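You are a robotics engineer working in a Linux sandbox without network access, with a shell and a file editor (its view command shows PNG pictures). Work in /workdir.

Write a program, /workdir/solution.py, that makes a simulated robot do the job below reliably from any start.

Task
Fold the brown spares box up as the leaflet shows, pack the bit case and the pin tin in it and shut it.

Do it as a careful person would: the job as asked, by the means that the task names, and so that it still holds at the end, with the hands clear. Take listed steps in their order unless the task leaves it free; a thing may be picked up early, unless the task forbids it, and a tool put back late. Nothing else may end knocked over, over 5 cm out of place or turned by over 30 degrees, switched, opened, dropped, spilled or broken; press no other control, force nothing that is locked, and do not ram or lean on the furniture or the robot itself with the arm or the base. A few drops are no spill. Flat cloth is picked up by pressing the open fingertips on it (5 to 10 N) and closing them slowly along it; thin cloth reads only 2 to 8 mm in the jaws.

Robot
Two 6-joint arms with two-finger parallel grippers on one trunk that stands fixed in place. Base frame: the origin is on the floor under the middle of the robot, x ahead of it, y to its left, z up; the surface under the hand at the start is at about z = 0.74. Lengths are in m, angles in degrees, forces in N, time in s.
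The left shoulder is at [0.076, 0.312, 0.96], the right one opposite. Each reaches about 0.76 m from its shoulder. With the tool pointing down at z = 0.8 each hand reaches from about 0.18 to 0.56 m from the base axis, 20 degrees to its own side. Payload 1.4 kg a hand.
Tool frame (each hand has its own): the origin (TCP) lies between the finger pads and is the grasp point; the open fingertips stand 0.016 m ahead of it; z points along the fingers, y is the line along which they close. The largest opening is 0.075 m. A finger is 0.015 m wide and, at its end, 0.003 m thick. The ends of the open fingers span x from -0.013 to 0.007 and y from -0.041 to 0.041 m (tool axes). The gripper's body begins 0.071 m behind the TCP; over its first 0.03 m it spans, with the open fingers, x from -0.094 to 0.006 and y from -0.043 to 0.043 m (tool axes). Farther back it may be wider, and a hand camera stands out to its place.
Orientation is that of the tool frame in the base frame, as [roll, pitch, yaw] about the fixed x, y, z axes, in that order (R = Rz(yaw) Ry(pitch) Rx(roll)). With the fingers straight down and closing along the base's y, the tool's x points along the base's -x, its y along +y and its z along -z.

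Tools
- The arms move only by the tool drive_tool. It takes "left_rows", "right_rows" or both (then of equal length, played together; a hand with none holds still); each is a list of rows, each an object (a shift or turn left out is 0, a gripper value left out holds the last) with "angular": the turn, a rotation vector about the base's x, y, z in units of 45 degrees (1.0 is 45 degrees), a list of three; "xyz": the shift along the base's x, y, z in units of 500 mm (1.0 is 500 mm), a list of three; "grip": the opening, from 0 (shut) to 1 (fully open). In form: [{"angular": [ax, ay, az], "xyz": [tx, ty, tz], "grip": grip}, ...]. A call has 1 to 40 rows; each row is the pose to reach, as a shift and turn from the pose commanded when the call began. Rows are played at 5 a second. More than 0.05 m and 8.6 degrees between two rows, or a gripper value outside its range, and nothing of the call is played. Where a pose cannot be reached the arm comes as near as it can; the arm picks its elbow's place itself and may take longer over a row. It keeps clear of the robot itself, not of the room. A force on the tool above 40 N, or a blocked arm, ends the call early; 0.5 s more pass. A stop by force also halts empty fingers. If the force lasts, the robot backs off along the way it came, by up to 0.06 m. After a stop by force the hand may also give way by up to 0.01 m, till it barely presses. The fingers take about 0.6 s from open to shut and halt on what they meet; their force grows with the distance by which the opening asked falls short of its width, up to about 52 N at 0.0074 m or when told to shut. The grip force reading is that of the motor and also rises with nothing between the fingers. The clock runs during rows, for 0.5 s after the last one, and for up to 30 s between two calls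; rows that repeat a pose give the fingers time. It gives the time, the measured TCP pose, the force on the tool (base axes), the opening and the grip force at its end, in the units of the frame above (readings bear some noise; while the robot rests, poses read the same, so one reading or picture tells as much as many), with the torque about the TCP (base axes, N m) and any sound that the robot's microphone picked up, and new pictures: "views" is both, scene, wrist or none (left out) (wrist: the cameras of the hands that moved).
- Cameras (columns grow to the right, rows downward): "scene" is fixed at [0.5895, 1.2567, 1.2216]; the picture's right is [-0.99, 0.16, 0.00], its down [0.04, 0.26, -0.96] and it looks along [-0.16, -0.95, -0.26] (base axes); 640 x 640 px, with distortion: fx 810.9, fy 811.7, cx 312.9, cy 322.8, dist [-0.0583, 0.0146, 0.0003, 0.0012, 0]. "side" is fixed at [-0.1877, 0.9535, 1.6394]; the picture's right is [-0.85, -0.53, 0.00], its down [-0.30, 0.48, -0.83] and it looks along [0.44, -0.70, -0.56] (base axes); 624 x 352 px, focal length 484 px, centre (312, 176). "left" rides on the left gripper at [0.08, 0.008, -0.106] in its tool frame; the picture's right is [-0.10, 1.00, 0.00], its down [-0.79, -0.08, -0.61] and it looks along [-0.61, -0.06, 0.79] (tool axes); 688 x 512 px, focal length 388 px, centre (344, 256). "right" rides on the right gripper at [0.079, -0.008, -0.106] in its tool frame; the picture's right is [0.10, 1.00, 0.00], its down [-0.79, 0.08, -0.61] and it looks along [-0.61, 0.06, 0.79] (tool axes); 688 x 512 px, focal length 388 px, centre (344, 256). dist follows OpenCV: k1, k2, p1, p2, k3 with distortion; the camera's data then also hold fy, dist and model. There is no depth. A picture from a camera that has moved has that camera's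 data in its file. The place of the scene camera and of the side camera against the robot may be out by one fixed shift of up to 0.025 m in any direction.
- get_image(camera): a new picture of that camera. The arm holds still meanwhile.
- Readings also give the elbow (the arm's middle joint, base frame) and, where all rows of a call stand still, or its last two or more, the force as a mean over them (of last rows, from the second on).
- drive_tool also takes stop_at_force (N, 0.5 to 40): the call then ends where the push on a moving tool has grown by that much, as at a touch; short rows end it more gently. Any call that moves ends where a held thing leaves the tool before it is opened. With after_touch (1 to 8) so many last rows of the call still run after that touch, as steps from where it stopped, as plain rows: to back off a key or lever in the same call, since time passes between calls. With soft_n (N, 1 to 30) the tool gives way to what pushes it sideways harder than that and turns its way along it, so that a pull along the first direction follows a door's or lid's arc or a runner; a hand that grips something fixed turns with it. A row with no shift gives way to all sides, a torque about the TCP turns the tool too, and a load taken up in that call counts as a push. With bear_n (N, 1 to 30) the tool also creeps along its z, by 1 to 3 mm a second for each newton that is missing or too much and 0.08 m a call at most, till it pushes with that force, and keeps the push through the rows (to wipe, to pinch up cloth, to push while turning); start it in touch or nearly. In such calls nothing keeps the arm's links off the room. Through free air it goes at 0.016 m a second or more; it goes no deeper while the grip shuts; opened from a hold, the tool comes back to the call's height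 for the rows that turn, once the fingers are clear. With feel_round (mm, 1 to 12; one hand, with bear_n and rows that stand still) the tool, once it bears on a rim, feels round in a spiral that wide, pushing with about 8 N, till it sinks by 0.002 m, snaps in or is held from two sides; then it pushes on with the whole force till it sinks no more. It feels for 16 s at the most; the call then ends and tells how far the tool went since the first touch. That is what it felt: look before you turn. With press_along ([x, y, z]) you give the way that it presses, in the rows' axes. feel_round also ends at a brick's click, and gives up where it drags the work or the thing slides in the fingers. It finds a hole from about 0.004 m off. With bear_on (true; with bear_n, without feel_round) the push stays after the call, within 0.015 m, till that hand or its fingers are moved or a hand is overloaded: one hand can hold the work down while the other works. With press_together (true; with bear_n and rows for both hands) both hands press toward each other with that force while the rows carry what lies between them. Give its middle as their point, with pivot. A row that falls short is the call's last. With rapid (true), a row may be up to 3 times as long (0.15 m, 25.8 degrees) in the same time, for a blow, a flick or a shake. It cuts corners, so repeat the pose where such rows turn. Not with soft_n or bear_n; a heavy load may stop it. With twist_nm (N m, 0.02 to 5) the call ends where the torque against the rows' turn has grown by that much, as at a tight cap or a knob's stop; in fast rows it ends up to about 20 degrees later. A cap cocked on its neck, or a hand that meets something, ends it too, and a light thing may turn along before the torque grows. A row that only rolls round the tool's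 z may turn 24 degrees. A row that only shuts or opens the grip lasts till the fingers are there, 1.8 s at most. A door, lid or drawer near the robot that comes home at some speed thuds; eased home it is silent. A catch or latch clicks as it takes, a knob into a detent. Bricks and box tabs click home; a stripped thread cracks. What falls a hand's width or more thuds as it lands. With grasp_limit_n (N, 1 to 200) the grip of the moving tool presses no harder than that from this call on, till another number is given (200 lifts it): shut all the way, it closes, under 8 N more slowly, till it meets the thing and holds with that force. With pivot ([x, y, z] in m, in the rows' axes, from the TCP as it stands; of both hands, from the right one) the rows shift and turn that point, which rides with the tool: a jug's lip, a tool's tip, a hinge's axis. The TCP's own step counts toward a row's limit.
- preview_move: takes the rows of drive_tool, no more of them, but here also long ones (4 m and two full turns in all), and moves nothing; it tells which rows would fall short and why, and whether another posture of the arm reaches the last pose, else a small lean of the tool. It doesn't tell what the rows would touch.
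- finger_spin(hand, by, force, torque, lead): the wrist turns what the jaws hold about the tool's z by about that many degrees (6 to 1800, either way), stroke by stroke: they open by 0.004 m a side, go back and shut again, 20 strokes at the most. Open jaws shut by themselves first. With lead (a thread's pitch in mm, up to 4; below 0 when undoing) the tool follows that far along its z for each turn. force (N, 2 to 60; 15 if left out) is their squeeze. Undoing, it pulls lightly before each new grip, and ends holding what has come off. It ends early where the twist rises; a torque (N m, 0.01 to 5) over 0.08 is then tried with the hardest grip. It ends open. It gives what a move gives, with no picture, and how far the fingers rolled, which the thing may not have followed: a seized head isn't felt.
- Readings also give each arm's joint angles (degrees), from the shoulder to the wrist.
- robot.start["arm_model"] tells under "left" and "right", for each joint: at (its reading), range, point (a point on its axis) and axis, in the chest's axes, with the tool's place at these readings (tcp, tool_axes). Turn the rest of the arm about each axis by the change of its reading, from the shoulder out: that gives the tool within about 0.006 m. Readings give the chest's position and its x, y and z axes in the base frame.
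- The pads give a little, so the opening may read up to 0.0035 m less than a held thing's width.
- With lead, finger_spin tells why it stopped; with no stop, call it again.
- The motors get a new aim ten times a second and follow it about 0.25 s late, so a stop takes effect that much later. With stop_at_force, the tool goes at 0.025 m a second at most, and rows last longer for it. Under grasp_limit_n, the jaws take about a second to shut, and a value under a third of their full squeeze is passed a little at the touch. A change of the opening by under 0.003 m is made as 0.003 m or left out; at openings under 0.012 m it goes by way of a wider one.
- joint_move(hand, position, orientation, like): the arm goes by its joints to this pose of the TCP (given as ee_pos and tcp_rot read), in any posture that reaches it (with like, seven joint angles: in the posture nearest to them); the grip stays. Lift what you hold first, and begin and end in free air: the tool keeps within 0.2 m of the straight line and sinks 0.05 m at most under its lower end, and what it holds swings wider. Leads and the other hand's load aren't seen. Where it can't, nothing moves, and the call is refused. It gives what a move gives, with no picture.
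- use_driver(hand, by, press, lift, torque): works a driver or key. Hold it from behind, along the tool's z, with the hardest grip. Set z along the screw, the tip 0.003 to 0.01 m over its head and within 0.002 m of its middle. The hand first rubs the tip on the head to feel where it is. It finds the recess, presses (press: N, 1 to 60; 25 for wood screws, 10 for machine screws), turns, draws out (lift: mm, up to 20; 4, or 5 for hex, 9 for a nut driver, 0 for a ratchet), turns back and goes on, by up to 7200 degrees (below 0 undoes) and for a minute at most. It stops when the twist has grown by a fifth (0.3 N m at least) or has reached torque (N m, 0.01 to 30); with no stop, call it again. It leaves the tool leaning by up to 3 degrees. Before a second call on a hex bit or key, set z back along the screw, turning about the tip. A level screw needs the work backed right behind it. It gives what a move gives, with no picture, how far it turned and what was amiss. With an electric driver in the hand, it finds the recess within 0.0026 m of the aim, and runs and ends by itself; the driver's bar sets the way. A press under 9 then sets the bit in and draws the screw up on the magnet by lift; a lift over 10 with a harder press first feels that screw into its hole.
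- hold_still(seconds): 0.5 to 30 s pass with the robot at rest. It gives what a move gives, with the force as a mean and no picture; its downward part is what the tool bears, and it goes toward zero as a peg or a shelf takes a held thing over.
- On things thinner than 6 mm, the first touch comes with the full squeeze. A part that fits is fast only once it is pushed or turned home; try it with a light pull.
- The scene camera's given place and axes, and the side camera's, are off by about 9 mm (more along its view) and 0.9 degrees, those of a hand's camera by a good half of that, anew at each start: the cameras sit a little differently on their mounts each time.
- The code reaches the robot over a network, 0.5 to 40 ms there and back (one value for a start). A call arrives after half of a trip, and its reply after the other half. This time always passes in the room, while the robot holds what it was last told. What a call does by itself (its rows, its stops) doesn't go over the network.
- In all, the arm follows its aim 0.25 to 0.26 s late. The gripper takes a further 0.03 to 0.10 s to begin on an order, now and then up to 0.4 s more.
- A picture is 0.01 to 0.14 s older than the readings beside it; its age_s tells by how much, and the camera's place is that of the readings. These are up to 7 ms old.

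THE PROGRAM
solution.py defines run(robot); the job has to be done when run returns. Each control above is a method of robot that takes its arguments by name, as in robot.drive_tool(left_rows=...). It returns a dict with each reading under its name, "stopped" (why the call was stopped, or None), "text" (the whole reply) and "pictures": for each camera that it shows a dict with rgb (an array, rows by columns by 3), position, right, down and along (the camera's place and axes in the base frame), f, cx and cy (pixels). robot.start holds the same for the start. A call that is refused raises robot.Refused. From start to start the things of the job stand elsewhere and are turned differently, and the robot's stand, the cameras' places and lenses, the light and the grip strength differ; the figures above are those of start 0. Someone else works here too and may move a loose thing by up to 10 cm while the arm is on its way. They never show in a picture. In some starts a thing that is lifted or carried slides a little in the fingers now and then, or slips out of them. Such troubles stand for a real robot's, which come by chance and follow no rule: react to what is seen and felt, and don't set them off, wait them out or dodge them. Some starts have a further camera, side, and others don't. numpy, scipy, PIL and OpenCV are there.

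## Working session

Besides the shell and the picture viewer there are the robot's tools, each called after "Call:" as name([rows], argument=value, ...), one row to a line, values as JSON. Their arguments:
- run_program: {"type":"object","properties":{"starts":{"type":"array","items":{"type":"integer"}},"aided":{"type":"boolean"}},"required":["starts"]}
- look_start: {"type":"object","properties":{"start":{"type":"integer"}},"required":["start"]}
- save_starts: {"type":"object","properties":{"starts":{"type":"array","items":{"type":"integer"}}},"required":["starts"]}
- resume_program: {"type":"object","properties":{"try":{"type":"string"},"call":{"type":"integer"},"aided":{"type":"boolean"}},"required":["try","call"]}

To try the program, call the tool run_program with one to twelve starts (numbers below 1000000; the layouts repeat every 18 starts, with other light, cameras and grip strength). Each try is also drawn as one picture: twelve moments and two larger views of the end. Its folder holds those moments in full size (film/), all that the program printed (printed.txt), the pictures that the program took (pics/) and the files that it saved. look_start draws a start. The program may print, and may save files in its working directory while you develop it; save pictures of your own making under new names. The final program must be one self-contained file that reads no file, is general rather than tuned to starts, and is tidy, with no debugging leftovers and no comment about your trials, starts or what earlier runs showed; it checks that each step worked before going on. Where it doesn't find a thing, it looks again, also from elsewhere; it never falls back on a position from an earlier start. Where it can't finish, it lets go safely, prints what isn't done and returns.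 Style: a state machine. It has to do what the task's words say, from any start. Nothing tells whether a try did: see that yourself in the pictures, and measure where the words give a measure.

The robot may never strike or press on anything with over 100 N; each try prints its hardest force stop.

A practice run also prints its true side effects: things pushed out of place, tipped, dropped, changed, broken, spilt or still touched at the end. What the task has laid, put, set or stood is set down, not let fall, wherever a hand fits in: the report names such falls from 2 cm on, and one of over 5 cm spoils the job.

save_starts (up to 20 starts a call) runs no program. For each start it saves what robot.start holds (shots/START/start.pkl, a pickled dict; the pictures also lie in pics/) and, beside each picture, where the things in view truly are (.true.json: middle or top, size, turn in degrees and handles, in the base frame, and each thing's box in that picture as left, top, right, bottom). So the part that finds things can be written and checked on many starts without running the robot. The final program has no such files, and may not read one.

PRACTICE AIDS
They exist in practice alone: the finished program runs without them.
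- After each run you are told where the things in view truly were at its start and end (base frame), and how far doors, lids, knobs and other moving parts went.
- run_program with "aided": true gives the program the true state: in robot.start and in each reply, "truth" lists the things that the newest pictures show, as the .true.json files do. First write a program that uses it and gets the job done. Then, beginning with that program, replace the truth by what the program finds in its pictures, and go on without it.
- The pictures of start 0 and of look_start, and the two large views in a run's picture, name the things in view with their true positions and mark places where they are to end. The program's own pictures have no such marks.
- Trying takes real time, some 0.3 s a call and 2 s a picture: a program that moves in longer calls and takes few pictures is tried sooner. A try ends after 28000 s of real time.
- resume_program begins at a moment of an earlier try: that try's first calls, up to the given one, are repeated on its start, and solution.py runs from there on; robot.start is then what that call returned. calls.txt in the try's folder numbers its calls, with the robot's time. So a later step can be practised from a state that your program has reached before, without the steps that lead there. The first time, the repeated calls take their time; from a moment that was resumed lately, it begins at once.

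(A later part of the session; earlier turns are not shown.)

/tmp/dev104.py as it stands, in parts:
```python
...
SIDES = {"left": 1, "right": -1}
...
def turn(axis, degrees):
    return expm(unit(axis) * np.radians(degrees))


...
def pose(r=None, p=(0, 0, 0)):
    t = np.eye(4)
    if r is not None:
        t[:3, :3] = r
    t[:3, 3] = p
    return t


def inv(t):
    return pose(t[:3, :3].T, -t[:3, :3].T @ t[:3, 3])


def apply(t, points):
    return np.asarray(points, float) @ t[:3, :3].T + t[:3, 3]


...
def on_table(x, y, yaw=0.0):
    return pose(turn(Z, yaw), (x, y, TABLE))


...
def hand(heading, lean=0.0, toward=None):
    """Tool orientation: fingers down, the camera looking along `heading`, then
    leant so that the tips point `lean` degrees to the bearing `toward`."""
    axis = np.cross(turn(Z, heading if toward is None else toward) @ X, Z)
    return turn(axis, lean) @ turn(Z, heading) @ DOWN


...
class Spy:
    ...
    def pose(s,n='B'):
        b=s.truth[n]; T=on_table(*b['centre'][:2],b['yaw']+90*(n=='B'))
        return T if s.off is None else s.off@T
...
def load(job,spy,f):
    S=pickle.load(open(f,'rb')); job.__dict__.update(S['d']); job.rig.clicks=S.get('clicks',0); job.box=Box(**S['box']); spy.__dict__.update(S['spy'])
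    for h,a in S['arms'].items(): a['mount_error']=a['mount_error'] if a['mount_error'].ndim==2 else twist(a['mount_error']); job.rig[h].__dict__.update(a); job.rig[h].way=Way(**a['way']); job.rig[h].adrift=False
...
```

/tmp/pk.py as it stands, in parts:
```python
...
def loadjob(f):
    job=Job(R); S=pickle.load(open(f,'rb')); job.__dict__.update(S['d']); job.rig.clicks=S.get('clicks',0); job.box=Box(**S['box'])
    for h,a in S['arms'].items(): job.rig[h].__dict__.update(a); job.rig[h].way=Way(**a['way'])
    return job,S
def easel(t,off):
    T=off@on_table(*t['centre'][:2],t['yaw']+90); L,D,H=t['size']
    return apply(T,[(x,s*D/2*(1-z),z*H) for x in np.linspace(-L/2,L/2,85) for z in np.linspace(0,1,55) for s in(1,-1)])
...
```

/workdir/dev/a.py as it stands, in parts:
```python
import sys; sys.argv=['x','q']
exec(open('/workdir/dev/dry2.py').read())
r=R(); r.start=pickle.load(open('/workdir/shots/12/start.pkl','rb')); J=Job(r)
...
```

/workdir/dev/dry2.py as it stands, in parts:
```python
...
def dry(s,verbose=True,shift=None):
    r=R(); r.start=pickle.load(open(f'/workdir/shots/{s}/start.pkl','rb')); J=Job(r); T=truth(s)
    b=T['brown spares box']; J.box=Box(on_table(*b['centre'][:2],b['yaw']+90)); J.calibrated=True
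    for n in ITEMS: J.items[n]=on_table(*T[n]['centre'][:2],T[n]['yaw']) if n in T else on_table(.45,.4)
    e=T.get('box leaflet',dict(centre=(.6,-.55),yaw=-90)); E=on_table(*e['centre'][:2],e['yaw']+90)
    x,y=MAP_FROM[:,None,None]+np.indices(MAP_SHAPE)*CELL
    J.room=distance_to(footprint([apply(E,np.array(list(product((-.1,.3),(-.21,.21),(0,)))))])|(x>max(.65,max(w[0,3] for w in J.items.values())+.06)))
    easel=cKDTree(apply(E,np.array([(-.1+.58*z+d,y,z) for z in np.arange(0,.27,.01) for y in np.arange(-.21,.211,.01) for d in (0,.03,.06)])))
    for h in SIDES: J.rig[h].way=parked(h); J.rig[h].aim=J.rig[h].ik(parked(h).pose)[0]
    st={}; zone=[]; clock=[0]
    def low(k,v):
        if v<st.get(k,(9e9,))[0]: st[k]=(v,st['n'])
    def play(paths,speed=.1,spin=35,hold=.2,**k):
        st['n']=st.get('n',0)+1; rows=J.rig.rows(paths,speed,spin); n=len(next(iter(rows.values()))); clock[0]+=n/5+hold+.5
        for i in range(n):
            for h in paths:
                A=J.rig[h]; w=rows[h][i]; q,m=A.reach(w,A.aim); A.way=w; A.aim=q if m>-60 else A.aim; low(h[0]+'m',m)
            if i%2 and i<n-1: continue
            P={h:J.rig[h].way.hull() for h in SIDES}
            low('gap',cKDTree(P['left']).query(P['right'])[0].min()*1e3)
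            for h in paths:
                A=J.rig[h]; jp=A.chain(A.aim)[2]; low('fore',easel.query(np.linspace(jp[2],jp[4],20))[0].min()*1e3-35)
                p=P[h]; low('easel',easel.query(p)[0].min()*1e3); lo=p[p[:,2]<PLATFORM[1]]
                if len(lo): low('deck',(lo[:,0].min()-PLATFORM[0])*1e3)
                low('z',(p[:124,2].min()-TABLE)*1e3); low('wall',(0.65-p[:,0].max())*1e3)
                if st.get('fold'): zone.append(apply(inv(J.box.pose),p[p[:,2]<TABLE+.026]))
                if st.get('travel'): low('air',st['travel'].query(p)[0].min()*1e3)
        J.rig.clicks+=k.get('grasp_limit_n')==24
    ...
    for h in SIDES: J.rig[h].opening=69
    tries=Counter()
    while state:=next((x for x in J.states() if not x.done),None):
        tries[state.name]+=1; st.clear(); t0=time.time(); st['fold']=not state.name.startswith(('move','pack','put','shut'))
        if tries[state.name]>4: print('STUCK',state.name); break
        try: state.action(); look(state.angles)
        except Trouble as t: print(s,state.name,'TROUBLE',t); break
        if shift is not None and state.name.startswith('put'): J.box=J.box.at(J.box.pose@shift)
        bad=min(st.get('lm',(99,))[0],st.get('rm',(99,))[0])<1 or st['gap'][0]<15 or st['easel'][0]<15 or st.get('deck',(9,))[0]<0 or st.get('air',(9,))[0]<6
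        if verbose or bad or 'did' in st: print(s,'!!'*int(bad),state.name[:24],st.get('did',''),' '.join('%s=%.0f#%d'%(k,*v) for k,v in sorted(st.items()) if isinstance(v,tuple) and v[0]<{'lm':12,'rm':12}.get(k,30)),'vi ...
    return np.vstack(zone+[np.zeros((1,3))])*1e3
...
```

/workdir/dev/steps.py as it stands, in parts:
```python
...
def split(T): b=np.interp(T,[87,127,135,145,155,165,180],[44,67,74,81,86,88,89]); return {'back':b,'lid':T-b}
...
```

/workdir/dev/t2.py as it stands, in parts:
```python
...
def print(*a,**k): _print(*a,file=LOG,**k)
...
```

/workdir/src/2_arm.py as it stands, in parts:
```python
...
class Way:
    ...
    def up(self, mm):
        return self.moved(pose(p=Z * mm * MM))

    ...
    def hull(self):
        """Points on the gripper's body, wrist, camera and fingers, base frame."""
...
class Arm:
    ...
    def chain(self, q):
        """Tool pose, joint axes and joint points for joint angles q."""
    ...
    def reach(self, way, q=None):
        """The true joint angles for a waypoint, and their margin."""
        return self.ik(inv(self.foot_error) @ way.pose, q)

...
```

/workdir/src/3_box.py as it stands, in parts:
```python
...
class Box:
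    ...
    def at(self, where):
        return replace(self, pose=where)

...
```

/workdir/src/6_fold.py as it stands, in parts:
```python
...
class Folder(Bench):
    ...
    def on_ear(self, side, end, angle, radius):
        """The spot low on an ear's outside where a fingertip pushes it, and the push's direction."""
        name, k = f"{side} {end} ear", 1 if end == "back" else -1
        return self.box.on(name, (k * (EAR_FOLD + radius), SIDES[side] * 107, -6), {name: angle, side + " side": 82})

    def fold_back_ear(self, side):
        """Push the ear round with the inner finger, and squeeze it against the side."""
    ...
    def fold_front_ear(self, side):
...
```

```bash
cd /workdir; cat > /tmp/be.py <<'EOF'
exec(open('/tmp/pk.py').read().split("if __name__")[0])
job,S=loadjob('/workdir/runs/107_start79/state156.pkl')
t=S['spy']['truth']['box leaflet']; print(t, S['spy']['off'])
A=job.rig['right']
rec=[]
job.play=lambda paths,*a,**k: rec.append(paths)
job.fold_back_ear('right'); job.fold_front_ear('right')
E=cKDTree(easel(t,S['spy']['off']))
for i,p in enumerate(rec):
  for w in p['right']:
    q,m=A.reach(w); T,ax,pts=A.chain(q); h=w.hull(); d=E.query(h)[0]; j=d.argmin()
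    print(i,w.pose[:3,3]*1000,'m%.0f'%m,'d %.0f'%(d[j]*1000),apply(inv(w.pose),h[j])*1000,'J',(pts[3:]*1000).round().tolist(),'dj',(E.query(pts[2:])[0]*1000).round(),np.degrees(q).round())
print(A.points,A.axes,A.tool0)
EOF
python3 /tmp/be.py; python3 - <<'EOF'
import json,glob
for s in range(18):
    T={}
    for f in glob.glob(f'/workdir/shots/{s}/pics/*.true.json'):
        for t in json.load(open(f))['things']: T[t['name']]=t
    e=T.get('box leaflet'); print(s,e and (e['centre'],e['yaw'],e['size']))
EOF
```

```text
{'name': 'box leaflet', 'centre': [0.498, -0.345, 0.873], 'size': [0.42, 0.193, 0.265], 'yaw': -88.0, 'tilt': 0, 'foot_top_z': [0.74, 1.005]} [[ 1.  0.  0. -0.]
 [-0.  1.  0.  0.]
 [ 0.  0.  1.  0.]
 [ 0.  0.  0.  1.]]
0 [469.5 -36.7 828.2] m35 d 120 [ -94.  -43. -101.] J [[447.0, -161.0, 1026.0], [503.0, -141.0, 966.0], [470.0, -135.0, 925.0]] dj [198. 191. 189. 180.] [20. 42. 93. 28. 63. 81.]
0 [469.5 -36.7 768.2] m35 d 99 [ -94.  -43. -101.] J [[447.0, -160.0, 966.0], [502.0, -140.0, 906.0], [470.0, -135.0, 865.0]] dj [183. 170. 168. 160.] [20. 49. 95. 19. 63. 81.]
1 [469.5 -36.7 768.2] m35 d 99 [ -94.  -43. -101.] J [[447.0, -160.0, 966.0], [502.0, -140.0, 906.0], [470.0, -135.0, 865.0]] dj [183. 170. 168. 160.] [20. 49. 95. 19. 63. 81.]
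1 [472.9 -31.3 769. ] m35 d 105 [ -94.  -43. -101.] J [[450.0, -155.0, 967.0], [505.0, -135.0, 907.0], [473.0, -130.0, 866.0]] dj [183. 175. 174. 165.] [20. 50. 94. 19. 63. 82.]
1 [475.4 -25.5 769.8] m34 d 110 [ -94.  -43. -101.] J [[452.0, -150.0, 967.0], [508.0, -128.0, 908.0], [475.0, -124.0, 867.0]] dj [184. 181. 180. 171.] [21. 51. 92. 20. 63. 82.]
1 [476.8 -19.3 770.7] m33 d 116 [ -94.  -43. -101.] J [[453.0, -144.0, 968.0], [509.0, -122.0, 910.0], [477.0, -117.0, 868.0]] dj [185. 186. 187. 177.] [22. 51. 91. 20. 63. 83.]
1 [476.9 -13.  771.5] m37 d 124 [ -94.  -43. -101.] J [[456.0, -137.0, 970.0], [511.0, -114.0, 912.0], [480.0, -110.0, 870.0]] dj [186. 194. 195. 185.] [22. 52. 89. 21. 64. 80.]
1 [474.3  -7.6 772.2] m44 d 134 [ -94.  -43. -101.] J [[457.0, -128.0, 973.0], [513.0, -104.0, 915.0], [482.0, -101.0, 873.0]] dj [188. 203. 205. 194.] [23. 52. 87. 22. 64. 72.]
1 [471.   -2.9 772.7] m51 d 145 [ -94.  -43. -101.] J [[458.0, -120.0, 977.0], [514.0, -95.0, 919.0], [482.0, -92.0, 876.0]] dj [191. 212. 216. 204.] [24. 53. 86. 23. 64. 65.]
1 [465.8  -0.5 772.2] m59 d 161 [ -94.  -43. -101.] J [[458.0, -105.0, 986.0], [511.0, -78.0, 927.0], [481.0, -78.0, 884.0]] dj [196. 229. 234. 219.] [26. 53. 83. 26. 68. 57.]
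1 [460.8  -0.8 771.2] m60 d 182 [ -94.  -43. -101.] J [[459.0, -81.0, 999.0], [509.0, -54.0, 937.0], [478.0, -59.0, 894.0]] dj [203. 256. 260. 240.] [29. 54. 78. 34. 74. 49.]
1 [456.9  -3.7 771.3] m52 d 202 [-94. -43. -71.] J [[461.0, -57.0, 1009.0], [506.0, -30.0, 944.0], [476.0, -41.0, 902.0]] dj [209. 282. 285. 260.] [31. 55. 72. 41. 81. 42.]
1 [454.8  -7.5 773.3] m44 d 208 [  5.  -52.2 -46.1] J [[464.0, -33.0, 1017.0], [505.0, -6.0, 949.0], [475.0, -23.0, 909.0]] dj [214. 307. 309. 280.] [33. 58. 64. 50. 87. 35.]
2 [449.9  -3.8 777.1] m35 d 218 [  5.  -54.1 -46.1] J [[463.0, -6.0, 1023.0], [499.0, 20.0, 952.0], [470.0, -3.0, 914.0]] dj [221. 334. 334. 300.] [36. 62. 55. 59. 92. 37.]
2 [444.1  -2.2 777.5] m36 d 218 [  5.  -55.5 -46.1] J [[457.0, -5.0, 1023.0], [493.0, 22.0, 952.0], [464.0, -2.0, 914.0]] dj [223. 336. 336. 302.] [37. 61. 57. 58. 92. 37.]
2 [437.5  -1.2 777.7] m37 d 218 [  5.  -56.5 -46.1] J [[451.0, -4.0, 1024.0], [486.0, 23.0, 952.0], [458.0, -1.0, 915.0]] dj [225. 337. 338. 303.] [37. 60. 60. 56. 93. 38.]
2 [431.2  -1.6 777.6] m38 d 218 [  5.  -56.  -46.1] J [[445.0, -4.0, 1024.0], [480.0, 23.0, 952.0], [451.0, -1.0, 915.0]] dj [227. 337. 337. 302.] [38. 58. 63. 55. 93. 38.]
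2 [425.1  -2.5 777.3] m40 d 218 [  5.  -55.  -46.1] J [[439.0, -5.0, 1023.0], [474.0, 22.0, 952.0], [445.0, -2.0, 914.0]] dj [229. 336. 337. 301.] [38. 57. 66. 54. 93. 38.]
3 [418.5   2.2 773.8] m41 d 241 [  5.  -34.6 -46.1] J [[432.0, -1.0, 1020.0], [466.0, 27.0, 949.0], [439.0, 3.0, 911.0]] dj [232. 339. 340. 305.] [39. 57. 67. 53. 93. 39.]
4 [428.1  -2.  777.5] m39 d 218 [  5.  -55.6 -46.1] J [[442.0, -5.0, 1023.0], [477.0, 22.0, 952.0], [448.0, -2.0, 914.0]] dj [228. 336. 337. 302.] [38. 58. 64. 54. 93. 38.]
4 [437.5  -1.2 777.7] m37 d 218 [  5.  -56.5 -46.1] J [[451.0, -4.0, 1024.0], [486.0, 23.0, 952.0], [458.0, -1.0, 915.0]] dj [225. 337. 338. 303.] [37. 60. 60. 56. 93. 38.]
4 [447.1  -2.9 777.3] m35 d 218 [  5.  -54.9 -46.1] J [[460.0, -6.0, 1023.0], [496.0, 21.0, 952.0], [467.0, -2.0, 914.0]] dj [222. 335. 335. 301.] [36. 62. 56. 58. 92. 37.]
4 [454.8  -7.5 773.3] m44 d 208 [  5.  -52.2 -46.1] J [[464.0, -33.0, 1017.0], [505.0, -6.0, 949.0], [475.0, -23.0, 909.0]] dj [214. 307. 309. 280.] [33. 58. 64. 50. 87. 35.]
4 [454.8  -7.5 833.3] m33 d 228 [  5.  -52.2 -46.1] J [[464.0, -33.0, 1077.0], [505.0, -6.0, 1009.0], [475.0, -23.0, 969.0]] dj [217. 328. 330. 300.] [33. 54. 58. 60. 87. 35.]
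5 [323.2 -69.8 864.4] m54 d 128 [  95.  -15. -121.] J [[314.0, -98.0, 1110.0], [357.0, -64.0, 1047.0], [327.0, -76.0, 1005.0]] dj [276. 279. 289. 264.] [ 38.  16. 112.  39.  74. -29.]
5 [293.5 -41.3 824.8] m43 d 108 [  95.   15. -121.] J [[265.0, -128.0, 1055.0], [314.0, -86.0, 1000.0], [282.0, -88.0, 958.0]] dj [284. 233. 253. 237.] [ 40.  12. 132.  14.  58. -63.]
5 [293.5 -41.3 764.8] m39 d 88 [  95.   15. -121.] J [[264.0, -127.0, 995.0], [313.0, -86.0, 940.0], [281.0, -88.0, 898.0]] dj [268. 213. 233. 216.] [ 40.  23. 136.  -1.  58. -63.]
6 [293.5 -41.3 764.8] m39 d 88 [  95.   15. -121.] J [[264.0, -127.0, 995.0], [313.0, -86.0, 940.0], [281.0, -88.0, 898.0]] dj [268. 213. 233. 216.] [ 40.  23. 136.  -1.  58. -63.]
6 [289.3 -33.6 765.9] m39 d 95 [  95.   15. -121.] J [[260.0, -121.0, 995.0], [308.0, -78.0, 942.0], [277.0, -80.0, 899.0]] dj [271. 219. 241. 224.] [ 42.  23. 136.  -2.  58. -61.]
6 [286.7 -25.1 767.1] m40 d 104 [  95.   15. -121.] J [[257.0, -114.0, 996.0], [305.0, -69.0, 944.0], [274.0, -72.0, 901.0]] dj [273. 226. 250. 232.] [ 43.  24. 135.  -2.  59. -59.]
6 [285.  -16.1 768.7] m37 d 115 [  95.   15. -121.] J [[236.0, -107.0, 996.0], [283.0, -55.0, 950.0], [259.0, -60.0, 903.0]] dj [280. 235. 265. 245.] [ 48.  22. 137.  -8.  65. -57.]
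6 [285.   -7.  770.4] m37 d 128 [  95.   15. -121.] J [[219.0, -96.0, 997.0], [263.0, -39.0, 953.0], [245.0, -46.0, 904.0]] dj [287. 249. 281. 260.] [ 52.  22. 138. -10.  73. -55.]
6 [287.    1.7 772. ] m38 d 143 [  95.   15. -121.] J [[208.0, -80.0, 997.0], [249.0, -20.0, 955.0], [235.0, -30.0, 905.0]] dj [293. 266. 300. 276.] [ 56.  22. 136. -10.  80. -54.]
6 [290.8   9.8 773.4] m42 d 158 [  95.   15. -121.] J [[202.0, -62.0, 999.0], [239.0, -0.0, 955.0], [229.0, -13.0, 905.0]] dj [297. 285. 320. 292.] [ 59.  24. 133.  -8.  87. -55.]
6 [296.4  16.8 774.9] m47 d 176 [  95.   15. -121.] J [[203.0, -38.0, 1002.0], [236.0, 22.0, 955.0], [228.0, 5.0, 905.0]] dj [300. 307. 341. 310.] [ 61.  26. 128.  -2.  93. -55.]
6 [303.2  22.4 776. ] m53 d 191 [ 95.  15. -91.] J [[208.0, -15.0, 1005.0], [238.0, 43.0, 953.0], [232.0, 22.0, 905.0]] dj [302. 328. 360. 325.] [ 63.  29. 122.   5.  96. -56.]
6 [311.   26.3 776.9] m60 d 204 [ 95.  15. -91.] J [[217.0, 6.0, 1008.0], [245.0, 61.0, 952.0], [238.0, 36.0, 905.0]] dj [302. 347. 376. 337.] [ 63.  32. 115.  13.  99. -57.]
6 [319.5  28.1 777.4] m61 d 213 [ 95.  15. -91.] J [[229.0, 19.0, 1010.0], [257.0, 71.0, 951.0], [248.0, 44.0, 906.0]] dj [301. 358. 384. 344.] [ 62.  35. 110.  18.  99. -59.]
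6 [328.   27.5 777.5] m58 d 215 [ 95.  15. -91.] J [[242.0, 22.0, 1013.0], [271.0, 72.0, 952.0], [260.0, 45.0, 907.0]] dj [297. 361. 385. 345.] [ 60.  36. 107.  22.  97. -62.]
6 [336.1  25.3 777.3] m56 d 215 [ 95.  15. -91.] J [[256.0, 25.0, 1014.0], [284.0, 72.0, 952.0], [272.0, 44.0, 908.0]] dj [294. 362. 385. 344.] [ 59.  37. 104.  25.  96. -64.]
6 [343.3  21.8 776.9] m53 d 214 [ 95.  15. -91.] J [[268.0, 25.0, 1016.0], [297.0, 71.0, 951.0], [282.0, 43.0, 909.0]] dj [290. 363. 384. 343.] [ 57.  38. 102.  28.  94. -67.]
6 [347.   19.3 776.6] m51 d 213 [ 95.  15. -91.] J [[273.0, 24.0, 1016.0], [303.0, 69.0, 951.0], [287.0, 41.0, 909.0]] dj [288. 362. 381. 341.] [ 57.  39. 101.  29.  94. -68.]
7 [345.5  20.4 776.8] m52 d 214 [ 95.  15. -91.] J [[272.0, 26.0, 1016.0], [301.0, 70.0, 951.0], [286.0, 42.0, 909.0]] dj [289. 363. 383. 342.] [ 57.  39. 101.  29.  94. -68.]
7 [336.7  25.1 777.3] m55 d 215 [ 95.  15. -91.] J [[257.0, 25.0, 1015.0], [285.0, 72.0, 952.0], [273.0, 44.0, 908.0]] dj [294. 362. 385. 344.] [ 59.  37. 104.  25.  96. -65.]
7 [326.6  27.7 777.5] m59 d 214 [ 95.  15. -91.] J [[240.0, 22.0, 1012.0], [268.0, 72.0, 951.0], [258.0, 45.0, 907.0]] dj [298. 360. 385. 345.] [ 61.  36. 108.  21.  98. -61.]
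7 [315.8  27.9 777.3] m62 d 211 [ 95.  15. -91.] J [[223.0, 17.0, 1009.0], [251.0, 70.0, 950.0], [243.0, 43.0, 905.0]] dj [302. 357. 384. 343.] [ 63.  34. 111.  17. 100. -58.]
7 [305.7  23.9 776.4] m55 d 196 [ 95.  15. -91.] J [[210.0, -8.0, 1006.0], [240.0, 50.0, 953.0], [233.0, 27.0, 905.0]] dj [302. 334. 366. 329.] [ 63.  30. 119.   8.  97. -56.]
7 [296.9  17.3 775. ] m47 d 177 [  95.   15. -121.] J [[203.0, -36.0, 1002.0], [236.0, 24.0, 955.0], [228.0, 7.0, 905.0]] dj [300. 309. 343. 311.] [ 62.  27. 127.  -1.  93. -55.]
7 [290.    8.5 773.2] m41 d 155 [  95.   15. -121.] J [[203.0, -65.0, 998.0], [240.0, -4.0, 955.0], [230.0, -16.0, 905.0]] dj [296. 281. 317. 289.] [ 59.  24. 134.  -8.  86. -54.]
7 [290.    8.5 833.2] m45 d 176 [  95.   15. -121.] J [[203.0, -66.0, 1058.0], [240.0, -4.0, 1015.0], [230.0, -16.0, 965.0]] dj [300. 300. 337. 309.] [ 59.  13. 130.   6.  86. -55.]
[[ 0.1 -0.3  0.9]
 [ 0.1 -0.3  1. ]
 [ 0.2 -0.2  1.2]
 [ 0.4 -0.1  1.2]
 [ 0.4 -0.   1.1]
 [ 0.4 -0.1  1.1]] [[ 0.   0.   1. ]
 [-0.6  0.8  0. ]
 [-0.6  0.8  0. ]
 [-0.6  0.8  0. ]
 [-0.8 -0.6 -0. ]
 [ 0.  -0.  -1. ]] [[-1.  -0.   0.   0.3]
 [-0.   1.  -0.  -0.1]
 [-0.  -0.  -1.   0.9]
 [ 0.   0.   0.   1. ]]
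0 ([0.584, -0.551, 0.873], -92.0, [0.42, 0.193, 0.265])
1 ([0.533, -0.546, 0.873], -94.0, [0.42, 0.193, 0.265])
2 None
3 None
4 ([0.626, -0.512, 0.873], -91.0, [0.42, 0.193, 0.265])
5 ([0.539, -0.505, 0.873], -90.0, [0.42, 0.193, 0.265])
6 None
7 None
8 None
9 None
10 None
11 ([0.626, -0.468, 0.873], -93.0, [0.42, 0.193, 0.265])
12 ([0.427, -0.424, 0.873], -83.0, [0.42, 0.193, 0.265])
13 None
14 ([0.461, -0.44, 0.873], -85.0, [0.42, 0.193, 0.265])
15 ([0.431, -0.417, 0.873], -104.0, [0.42, 0.193, 0.265])
16 None
17 ([0.624, -0.506, 0.873], -92.0, [0.42, 0.193, 0.265])
```

View /workdir/runs/107_start79/film.png

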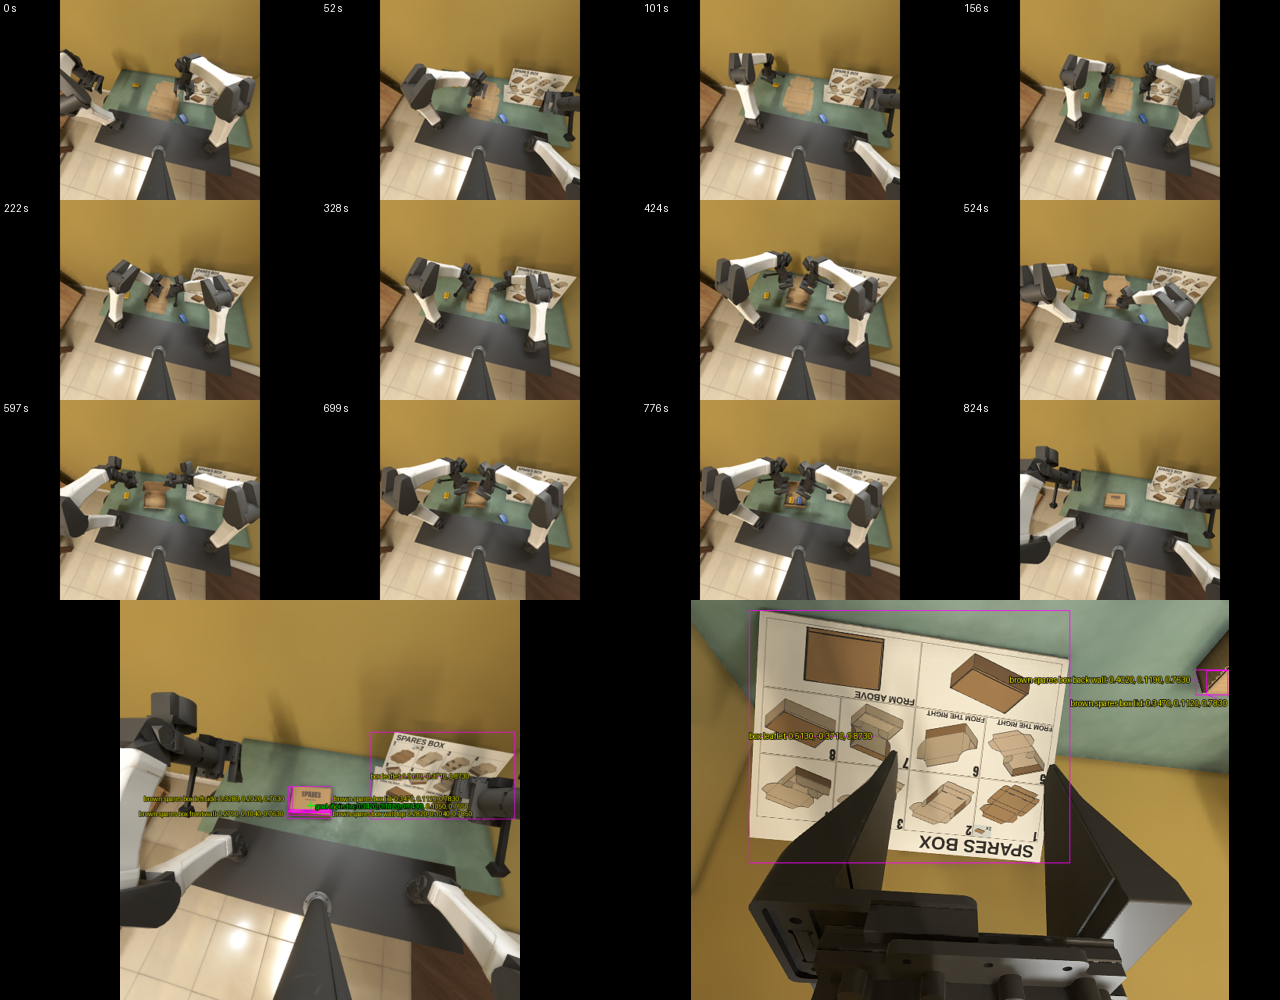

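```bash
cd /workdir; python3 - <<'EOF'
import glob,pickle,re,sys
exec(''.join(open(f).read() for f in sorted(glob.glob('/workdir/src/[1-9]_*.py'))))
E={}
for d in sorted(glob.glob('runs/10[3-7]_start*'))+sorted(glob.glob('runs/09[5-9]_start*'))+sorted(glob.glob('runs/10[0-2]_start*')):
    s=int(d.split('start')[1])%18
    fs=sorted(glob.glob(d+'/view0*.pkl'))
    for f in fs[:6]:
        t=pickle.load(open(f,'rb'))['truth'].get('box leaflet')
        if t: E.setdefault(s,set()).add((*t['centre'][:2],t['yaw'])); break
for s in sorted(E): print(s,E[s])
pickle.dump({s:sorted(E[s])[0] for s in E},open('dev/easels.pkl','wb'))
EOF
```

```text
0 {(0.584, -0.551, -92.0)}
1 {(0.533, -0.546, -94.0)}
3 {(0.53, -0.413, -95.0)}
4 {(0.626, -0.512, -91.0)}
5 {(0.539, -0.505, -90.0)}
6 {(0.559, -0.41, -100.0)}
7 {(0.498, -0.345, -88.0)}
8 {(0.492, -0.604, -87.0)}
9 {(0.586, -0.56, -91.0)}
10 {(0.493, -0.524, -104.0)}
11 {(0.626, -0.468, -93.0)}
12 {(0.426, -0.421, -83.0)}
13 {(0.543, -0.431, -92.0)}
14 {(0.461, -0.44, -85.0)}
15 {(0.432, -0.418, -104.0), (0.431, -0.417, -104.0)}
16 {(0.561, -0.465, -92.0)}
17 {(0.624, -0.506, -92.0)}
```

```bash
cd /workdir; python3 - <<'EOF'
s=open('dev/dry2.py').read()
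s=s.replace("""e=T.get('box leaflet',dict(centre=(.6,-.55),yaw=-90));""","""e=pickle.load(open('/workdir/dev/easels.pkl','rb')).get(s%18,(.6,-.55,-90)); e=dict(centre=e[:2],yaw=e[2]);""")
s=s.replace("np.linspace(jp[2],jp[4],20))[0].min()*1e3-35)","np.vstack([np.linspace(jp[i],jp[i+1],10) for i in (2,3,4)]))[0].min()*1e3-38)")
s=s.replace("or st['easel'][0]<15","or st['easel'][0]<15 or st['fore'][0]<10")
open('dev/dry2.py','w').write(s)
EOF
(python3 dev/dry2.py v 7 > /tmp/a7 &  python3 dev/dry2.py q 12 15 > /tmp/a12 & python3 dev/dry2.py q 14 3 6 13 >/tmp/a14 & wait); cat /tmp/a7 /tmp/a12 /tmp/a14; nproc
```

```text
7  put the box in place  deck=25#3 easel=27#3 vias 1 t21 cpu0.8
7  move the pin tin out of  carry left [350. 390.] 17  vias 2 t39 cpu0.6
7  lift the left side   vias 0 t58 cpu0.3
7  fold the left side up   vias 0 t83 cpu0.5
7  lift the right side  rm=11#5 vias 0 t103 cpu0.3
7 !! fold the right side up  easel=1#3 fore=4#3 vias 0 t127 cpu0.6
7  fold the left ears in  deck=4#12 lm=10#10 vias 0 t179 cpu0.6
7 !! fold the right ears in  deck=4#12 easel=2#5 fore=-34#6 vias 0 t231 cpu0.5
7  fold the front up  deck=10#2 easel=30#4 lm=4#12 z=29#12 vias 0 t270 cpu0.5
7  roll the front over unti  deck=0#8 gap=26#21 vias 0 t314 cpu0.6
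7  put the box in place   vias 1 t333 cpu0.5
7  fold the back up   vias 0 t366 cpu0.6
7  crease the lid  air=24#15 deck=12#5 lm=10#6 vias 0 t394 cpu0.4
7 !! fold the left wing in  air=13#15 easel=1#1 fore=-0#14 vias 0 t440 cpu0.4
7  fold the right wing in  air=7#15 vias 0 t484 cpu0.7
7  fold the flap in  lm=2#9 z=28#5 vias 0 t516 cpu0.4
7  pack the bit case tow right [ 290. -110.] deck=18#3 vias 1 t531 cpu1.4
7  pack the bit case carry right [344.3  70.3] 7 deck=7#3 vias 0 t546 cpu0.4
7  pack the pin tin carry left [335.5 141.7] 7 deck=21#3 vias 0 t564 cpu0.5
7  shut the lid  air=28#1 deck=9#6 vias 1 t603 cpu0.6
[[204.0, 217.0], [175.0, 224.0], [-104.0, 192.0], [-122.0, 117.0], [-97.0, -133.0], [-10.0, -174.0], [89.0, -151.0], [107.0, -118.0], [204.0, 182.0]]
12  move the pin tin out of  carry left [350. 390.] 17  vias 2 t41 cpu0.6
12 !! fold the right side up  easel=23#2 fore=7#2 vias 0 t129 cpu0.4
12 !! fold the right ears in  deck=4#12 fore=3#5 vias 0 t233 cpu0.6
12 !! fold the left wing in  air=13#15 easel=14#14 vias 0 t443 cpu0.4
12 !! pack the bit case tow right [ 346. -109.] easel=11#2 vias 0 t532 cpu1.0
12  pack the bit case carry right [344.3  70.3] -173  vias 0 t550 cpu0.5
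12  pack the pin tin carry left [335.5 141.7] 7 deck=21#3 vias 2 t568 cpu0.5
15 !! move the bit case out of tow right [ 570. -150.] easel=6#4 wall=13#3 vias 4 t14 cpu1.5
15  move the pin tin out of  carry left [350. 390.] -163  vias 0 t29 cpu0.3
15  pack the bit case tow right [ 350. -110.] easel=24#3 wall=14#2 vias 0 t540 cpu0.6
15  pack the bit case carry right [344.3  70.3] -173  vias 0 t557 cpu0.3
15  pack the pin tin carry left [335.5 141.7] -173 deck=21#3 vias 0 t574 cpu0.3
14  move the pin tin out of  carry left [350. 390.] 17  vias 0 t13 cpu0.4
14 !! pack the bit case tow right [ 346.  -108.8] easel=11#2 vias 0 t523 cpu1.2
14  pack the bit case carry right [344.3  70.3] -173  vias 0 t539 cpu0.4
14  pack the pin tin carry left [335.5 141.7] 7 deck=21#3 vias 0 t556 cpu0.4
3  move the pin tin out of  carry left [350. 390.] 17  vias 1 t40 cpu0.3
3  pack the bit case carry right [344.3  70.3] -173 deck=29#3 vias 0 t532 cpu0.3
3  pack the pin tin carry left [335.5 141.7] 7 deck=21#3 vias 0 t549 cpu0.4
6  move the pin tin out of  carry left [350. 390.] 17  vias 0 t12 cpu0.2
6  pack the bit case tow right [ 346.1 -111.4] wall=-35#2 vias 0 t525 cpu0.5
6  pack the bit case tow right [ 370. -130.]  vias 0 t538 cpu0.5
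6  pack the bit case tow right [ 330. -110.] deck=21#3 vias 0 t550 cpu0.6
6  pack the bit case tow right [ 370. -110.] deck=27#3 vias 0 t562 cpu0.6
STUCK pack the bit case
13  move the pin tin out of  carry left [350. 390.] 17  vias 0 t35 cpu0.2
13  pack the bit case carry right [344.3  70.3] -173 deck=10#3 vias 0 t530 cpu0.3
13  pack the pin tin carry left [335.5 141.7] 7 deck=21#3 vias 0 t547 cpu0.3
2
```

```bash
cd /workdir; sed -i "s/^if 'TP' in os.environ.*/if 'TP' in os.environ: TRAY_PLACE=on_table(*eval(os.environ['TP']))\nif 'LP' in os.environ: LID_PLACE=on_table(*eval(os.environ['LP']))/" dev/dry2.py; (TP="0.384,0.112" LP="0.34,0.125,7" python3 dev/dry2.py v 7 > /tmp/a7 &  TP="0.384,0.132" LP="0.34,0.14,7" python3 dev/dry2.py v 7 > /tmp/a12 & wait); cat /tmp/a7 /tmp/a12
```

```text
7  put the box in place  deck=25#3 easel=28#3 vias 1 t21 cpu0.4
7  move the pin tin out of  carry left [350. 390.] 17  vias 0 t37 cpu0.3
7  lift the left side   vias 0 t56 cpu0.2
7  fold the left side up   vias 0 t81 cpu0.3
7 !! lift the right side  rm=-90#5 vias 0 t101 cpu0.3
7 !! fold the right side up  easel=5#3 fore=10#3 vias 0 t125 cpu0.3
7  fold the left ears in  deck=4#12 lm=3#10 vias 0 t177 cpu0.3
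7 !! fold the right ears in  deck=4#12 easel=3#5 fore=-23#5 vias 0 t229 cpu0.4
7 !! fold the front up  deck=10#2 lm=0#12 z=29#12 vias 0 t268 cpu0.3
7  roll the front over unti  deck=0#8 gap=26#21 vias 0 t313 cpu0.3
7  put the box in place   vias 1 t332 cpu0.3
7  fold the back up   vias 0 t364 cpu0.3
7  crease the lid  air=24#15 deck=12#5 lm=7#6 vias 0 t393 cpu0.2
7 !! fold the left wing in  air=13#15 easel=3#14 fore=20#1 lm=9#10 vias 0 t438 cpu0.3
7  fold the right wing in  air=7#15 lm=9#1 vias 0 t483 cpu0.4
7 !! fold the flap in  lm=0#9 z=28#5 vias 0 t514 cpu0.2
7  pack the bit case tow right [ 290. -110.] deck=18#3 vias 1 t529 cpu0.9
7  pack the bit case carry right [344.3  90.3] 7 deck=7#3 rm=11#4 vias 0 t545 cpu0.3
7  pack the pin tin carry left [335.5 161.7] 7 deck=19#3 vias 0 t562 cpu0.3
7  shut the lid  air=28#1 deck=9#6 lm=11#14 vias 1 t601 cpu0.4
[[204.0, 217.0], [175.0, 224.0], [-104.0, 192.0], [-122.0, 117.0], [-97.0, -133.0], [-10.0, -174.0], [89.0, -151.0], [107.0, -118.0], [204.0, 182.0]]
7  put the box in place  deck=25#3 easel=28#3 vias 1 t21 cpu0.4
7  move the pin tin out of  carry left [350. 390.] 17  vias 0 t37 cpu0.3
7  lift the left side   vias 0 t56 cpu0.2
7  fold the left side up   vias 0 t81 cpu0.3
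7 !! lift the right side  rm=-90#5 vias 0 t101 cpu0.3
7 !! fold the right side up  easel=13#2 fore=22#3 vias 0 t125 cpu0.3
7 !! fold the left ears in  deck=4#12 lm=-3#10 vias 0 t177 cpu0.3
7 !! fold the right ears in  deck=4#12 easel=9#5 fore=-4#5 rm=-90#7 vias 0 t229 cpu0.4
7 !! fold the front up  deck=10#2 lm=-2#12 z=29#12 vias 0 t268 cpu0.3
7  roll the front over unti  deck=0#8 gap=26#21 vias 0 t313 cpu0.3
7  put the box in place   vias 1 t332 cpu0.3
7  fold the back up   vias 0 t365 cpu0.3
7  crease the lid  air=24#15 deck=12#5 lm=5#6 vias 0 t394 cpu0.2
7 !! fold the left wing in  air=13#15 easel=1#14 lm=3#10 vias 0 t439 cpu0.3
7  fold the right wing in  air=7#15 lm=5#1 rm=9#8 vias 0 t484 cpu0.4
7 !! fold the flap in  lm=-1#9 z=28#5 vias 0 t515 cpu0.2
7  pack the bit case tow right [ 290. -110.] deck=18#3 vias 0 t530 cpu0.9
7  pack the bit case carry right [344.3 105.3] 7 deck=7#3 rm=4#4 vias 0 t546 cpu0.3
7  pack the pin tin carry left [335.5 176.7] 7 deck=23#3 vias 0 t562 cpu0.3
7  shut the lid  air=28#1 deck=9#6 lm=10#14 vias 1 t602 cpu0.4
[[204.0, 217.0], [175.0, 224.0], [-104.0, 192.0], [-122.0, 117.0], [-97.0, -133.0], [-10.0, -174.0], [89.0, -151.0], [107.0, -118.0], [204.0, 182.0]]
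```

```bash
cd /workdir; cat > /tmp/be.py <<'EOF'
exec(open('/tmp/pk.py').read().split("if __name__")[0])
job,S=loadjob('/workdir/runs/107_start79/state156.pkl')
E=on_table(.498,-.345,2); easel=cKDTree(apply(E,np.array([(-.1+.58*z+d,y,z) for z in np.arange(0,.27,.005) for y in np.arange(-.21,.211,.005) for d in (0,.03,.06)])))
self=job
def ev(side,w):
    A=job.rig[side]; q,m=A.reach(w); jp=A.chain(q)[2]
    return 'm%.0f h%.0f w%.0f'%(m,easel.query(w.hull())[0].min()*1e3, easel.query(np.vstack([np.linspace(jp[i],jp[i+1],10) for i in (2,3,4)]))[0].min()*1e3-38)
for T,L,H in [(((40,85),(31,0)),((0,1),(5,5)),55),(((40,85),(22,0)),((0,1),(5,5)),55),(((0,45,85),(18,26,0)),((0,45),(20,5)),55),(((0,45,85),(16,26,0)),((0,45),(25,5)),55),(((0,45,85),(16,26,0)),((0,45),(25,5)),65),(((0,45,85),(20,27,0)),((0,45),(25,5)),60)]:
  print(T,L,H)
  for side in ('right','left'):
    e=SIDES[side]
    def jaws(spot, angle, opening, push=(0, 0, 0)):
            tilt, heading = np.interp(angle, *T), np.interp(angle, (10, 75), (H, 0))
            rot = turn(X, -e * tilt) @ hand(e * heading, np.interp(angle,*L), 0)
            return self.at(spot, rot, opening, push, (0, -e * opening / 2, 0))
    def ear(angle, newtons=0.0):
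            spot, normal = self.on_ear(side, "back", angle, np.interp(angle, (15, 45, 75, 105), (36, 31, 31, 36)))
            return jaws(spot, angle, np.interp(angle, (40, 74), (0, 117 - e * spot[1])), normal * newtons)
    print('  ',side,ev(side,ear(-25).up(60)),'|',' | '.join(ev(side,ear(a)) for a in range(-25,66,10)))
EOF
python3 /tmp/be.py
```

```text
((40, 85), (31, 0)) ((0, 1), (5, 5)) 55
   right m35 h1 w-21 | m35 h1 w-33 | m35 h2 w-36 | m34 h2 w-36 | m33 h2 w-29 | m37 h3 w-22 | m44 h4 w-14 | m51 h11 w-5 | m59 h21 w12 | m60 h33 w37 | m52 h50 w56
   left m40 h323 w404 | m49 h319 w404 | m49 h313 w398 | m49 h307 w392 | m50 h300 w386 | m50 h298 w378 | m50 h301 w369 | m50 h297 w360 | m50 h294 w347 | m48 h290 w328 | m46 h279 w310
((40, 85), (22, 0)) ((0, 1), (5, 5)) 55
   right m35 h1 w-7 | m35 h1 w-20 | m34 h2 w-15 | m34 h1 w-10 | m33 h3 w-4 | m36 h2 w3 | m44 h2 w12 | m51 h14 w21 | m58 h26 w36 | m53 h41 w52 | m47 h56 w66
   left m39 h303 w385 | m49 h298 w386 | m49 h292 w380 | m48 h286 w374 | m48 h280 w368 | m48 h277 w359 | m48 h281 w350 | m48 h288 w341 | m47 h290 w329 | m46 h283 w314 | m45 h274 w297
((0, 45, 85), (18, 26, 0)) ((0, 45), (20, 5)) 55
   right m29 h2 w35 | m29 h2 w10 | m28 h3 w11 | m28 h2 w14 | m28 h6 w15 | m32 h4 w14 | m41 h12 w16 | m50 h9 w18 | m59 h22 w16 | m59 h34 w40 | m51 h51 w58
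   left m55 h293 w378 | m55 h287 w378 | m54 h281 w372 | m53 h275 w366 | m53 h271 w362 | m58 h272 w358 | m61 h280 w352 | m55 h291 w347 | m49 h293 w343 | m48 h289 w325 | m46 h278 w308
((0, 45, 85), (16, 26, 0)) ((0, 45), (25, 5)) 55
   right m28 h2 w47 | m28 h3 w22 | m27 h2 w23 | m27 h4 w26 | m27 h3 w25 | m31 h7 w20 | m40 h8 w19 | m49 h9 w20 | m59 h22 w16 | m59 h34 w40 | m51 h51 w58
   left m53 h289 w375 | m53 h282 w373 | m53 h276 w367 | m52 h270 w361 | m52 h266 w358 | m56 h269 w355 | m65 h278 w350 | m57 h290 w346 | m49 h293 w343 | m48 h289 w325 | m46 h278 w308
((0, 45, 85), (16, 26, 0)) ((0, 45), (25, 5)) 65
   right m18 h3 w49 | m18 h3 w23 | m17 h1 w24 | m17 h4 w26 | m17 h3 w25 | m22 h6 w19 | m33 h3 w17 | m43 h10 w18 | m55 h16 w14 | m59 h30 w39 | m52 h49 w57
   left m44 h282 w378 | m44 h276 w376 | m43 h270 w370 | m42 h264 w364 | m42 h260 w361 | m47 h262 w358 | m58 h270 w354 | m57 h282 w349 | m50 h293 w346 | m48 h289 w327 | m46 h278 w309
((0, 45, 85), (20, 27, 0)) ((0, 45), (25, 5)) 60
   right m22 h1 w42 | m22 h2 w15 | m22 h1 w16 | m21 h3 w18 | m21 h1 w17 | m26 h5 w13 | m36 h6 w13 | m46 h6 w14 | m57 h19 w12 | m60 h32 w37 | m52 h49 w57
   left m48 h293 w385 | m48 h286 w383 | m48 h280 w378 | m47 h274 w372 | m47 h270 w367 | m52 h271 w363 | m62 h279 w357 | m58 h289 w351 | m50 h293 w347 | m48 h289 w328 | m46 h279 w310
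```

```bash
cd /workdir; python3 - <<'EOF'
s=open('/tmp/be.py').read()
import re
s=re.sub(r"for T,L,H in .*:\n","for T,L,H in [(((0,45,85),(t0,t1,0)),((0,45),(l,5)),h) for h in (0,20) for t0,t1,l in ((20,24,5),(20,24,18),(24,24,22),(16,24,12))]:\n",s)
s=s.replace("for side in ('right','left')","for side in ('right',)")
open('/tmp/be2.py','w').write(s)
EOF
python3 /tmp/be2.py
```

```text
((0, 45, 85), (20, 24, 0)) ((0, 45), (5, 5)) 0
   right m48 h19 w21 | m58 h22 w14 | m57 h27 w18 | m56 h33 w23 | m56 h37 w27 | m56 h40 w31 | m57 h43 w34 | m58 h46 w37 | m60 h47 w37 | m54 h58 w54 | m49 h65 w66
((0, 45, 85), (20, 24, 0)) ((0, 45), (18, 5)) 0
   right m69 h17 w39 | m74 h16 w22 | m73 h20 w26 | m72 h26 w31 | m71 h32 w35 | m68 h39 w37 | m67 h45 w40 | m64 h50 w40 | m60 h47 w37 | m54 h58 w54 | m49 h65 w66
((0, 45, 85), (24, 24, 0)) ((0, 45), (22, 5)) 0
   right m73 h10 w38 | m70 h11 w18 | m72 h14 w21 | m73 h18 w25 | m73 h24 w28 | m71 h33 w32 | m68 h41 w36 | m66 h48 w38 | m60 h47 w37 | m54 h58 w54 | m49 h65 w66
((0, 45, 85), (16, 24, 0)) ((0, 45), (12, 5)) 0
   right m56 h25 w38 | m66 h26 w28 | m65 h32 w32 | m64 h37 w38 | m63 h42 w42 | m61 h46 w43 | m61 h49 w43 | m60 h51 w41 | m60 h47 w37 | m54 h58 w54 | m49 h65 w66
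((0, 45, 85), (20, 24, 0)) ((0, 45), (5, 5)) 20
   right m50 h0 w8 | m60 h5 w1 | m59 h9 w5 | m58 h14 w10 | m58 h19 w15 | m58 h26 w19 | m59 h32 w24 | m60 h38 w29 | m61 h41 w31 | m55 h51 w51 | m49 h61 w64
((0, 45, 85), (20, 24, 0)) ((0, 45), (18, 5)) 20
   right m63 h3 w30 | m63 h3 w10 | m63 h6 w14 | m62 h9 w18 | m62 h9 w22 | m64 h15 w25 | m67 h26 w30 | m65 h36 w32 | m61 h41 w31 | m55 h51 w51 | m49 h61 w64
((0, 45, 85), (24, 24, 0)) ((0, 45), (22, 5)) 20
   right m61 h2 w31 | m61 h4 w7 | m61 h3 w10 | m61 h5 w13 | m61 h8 w16 | m63 h10 w20 | m66 h22 w26 | m66 h34 w30 | m61 h41 w31 | m55 h51 w51 | m49 h61 w64
((0, 45, 85), (16, 24, 0)) ((0, 45), (12, 5)) 20
   right m58 h7 w27 | m65 h4 w14 | m65 h4 w19 | m64 h10 w25 | m64 h16 w28 | m63 h23 w31 | m62 h32 w33 | m61 h38 w33 | m61 h41 w31 | m55 h51 w51 | m49 h61 w64
```

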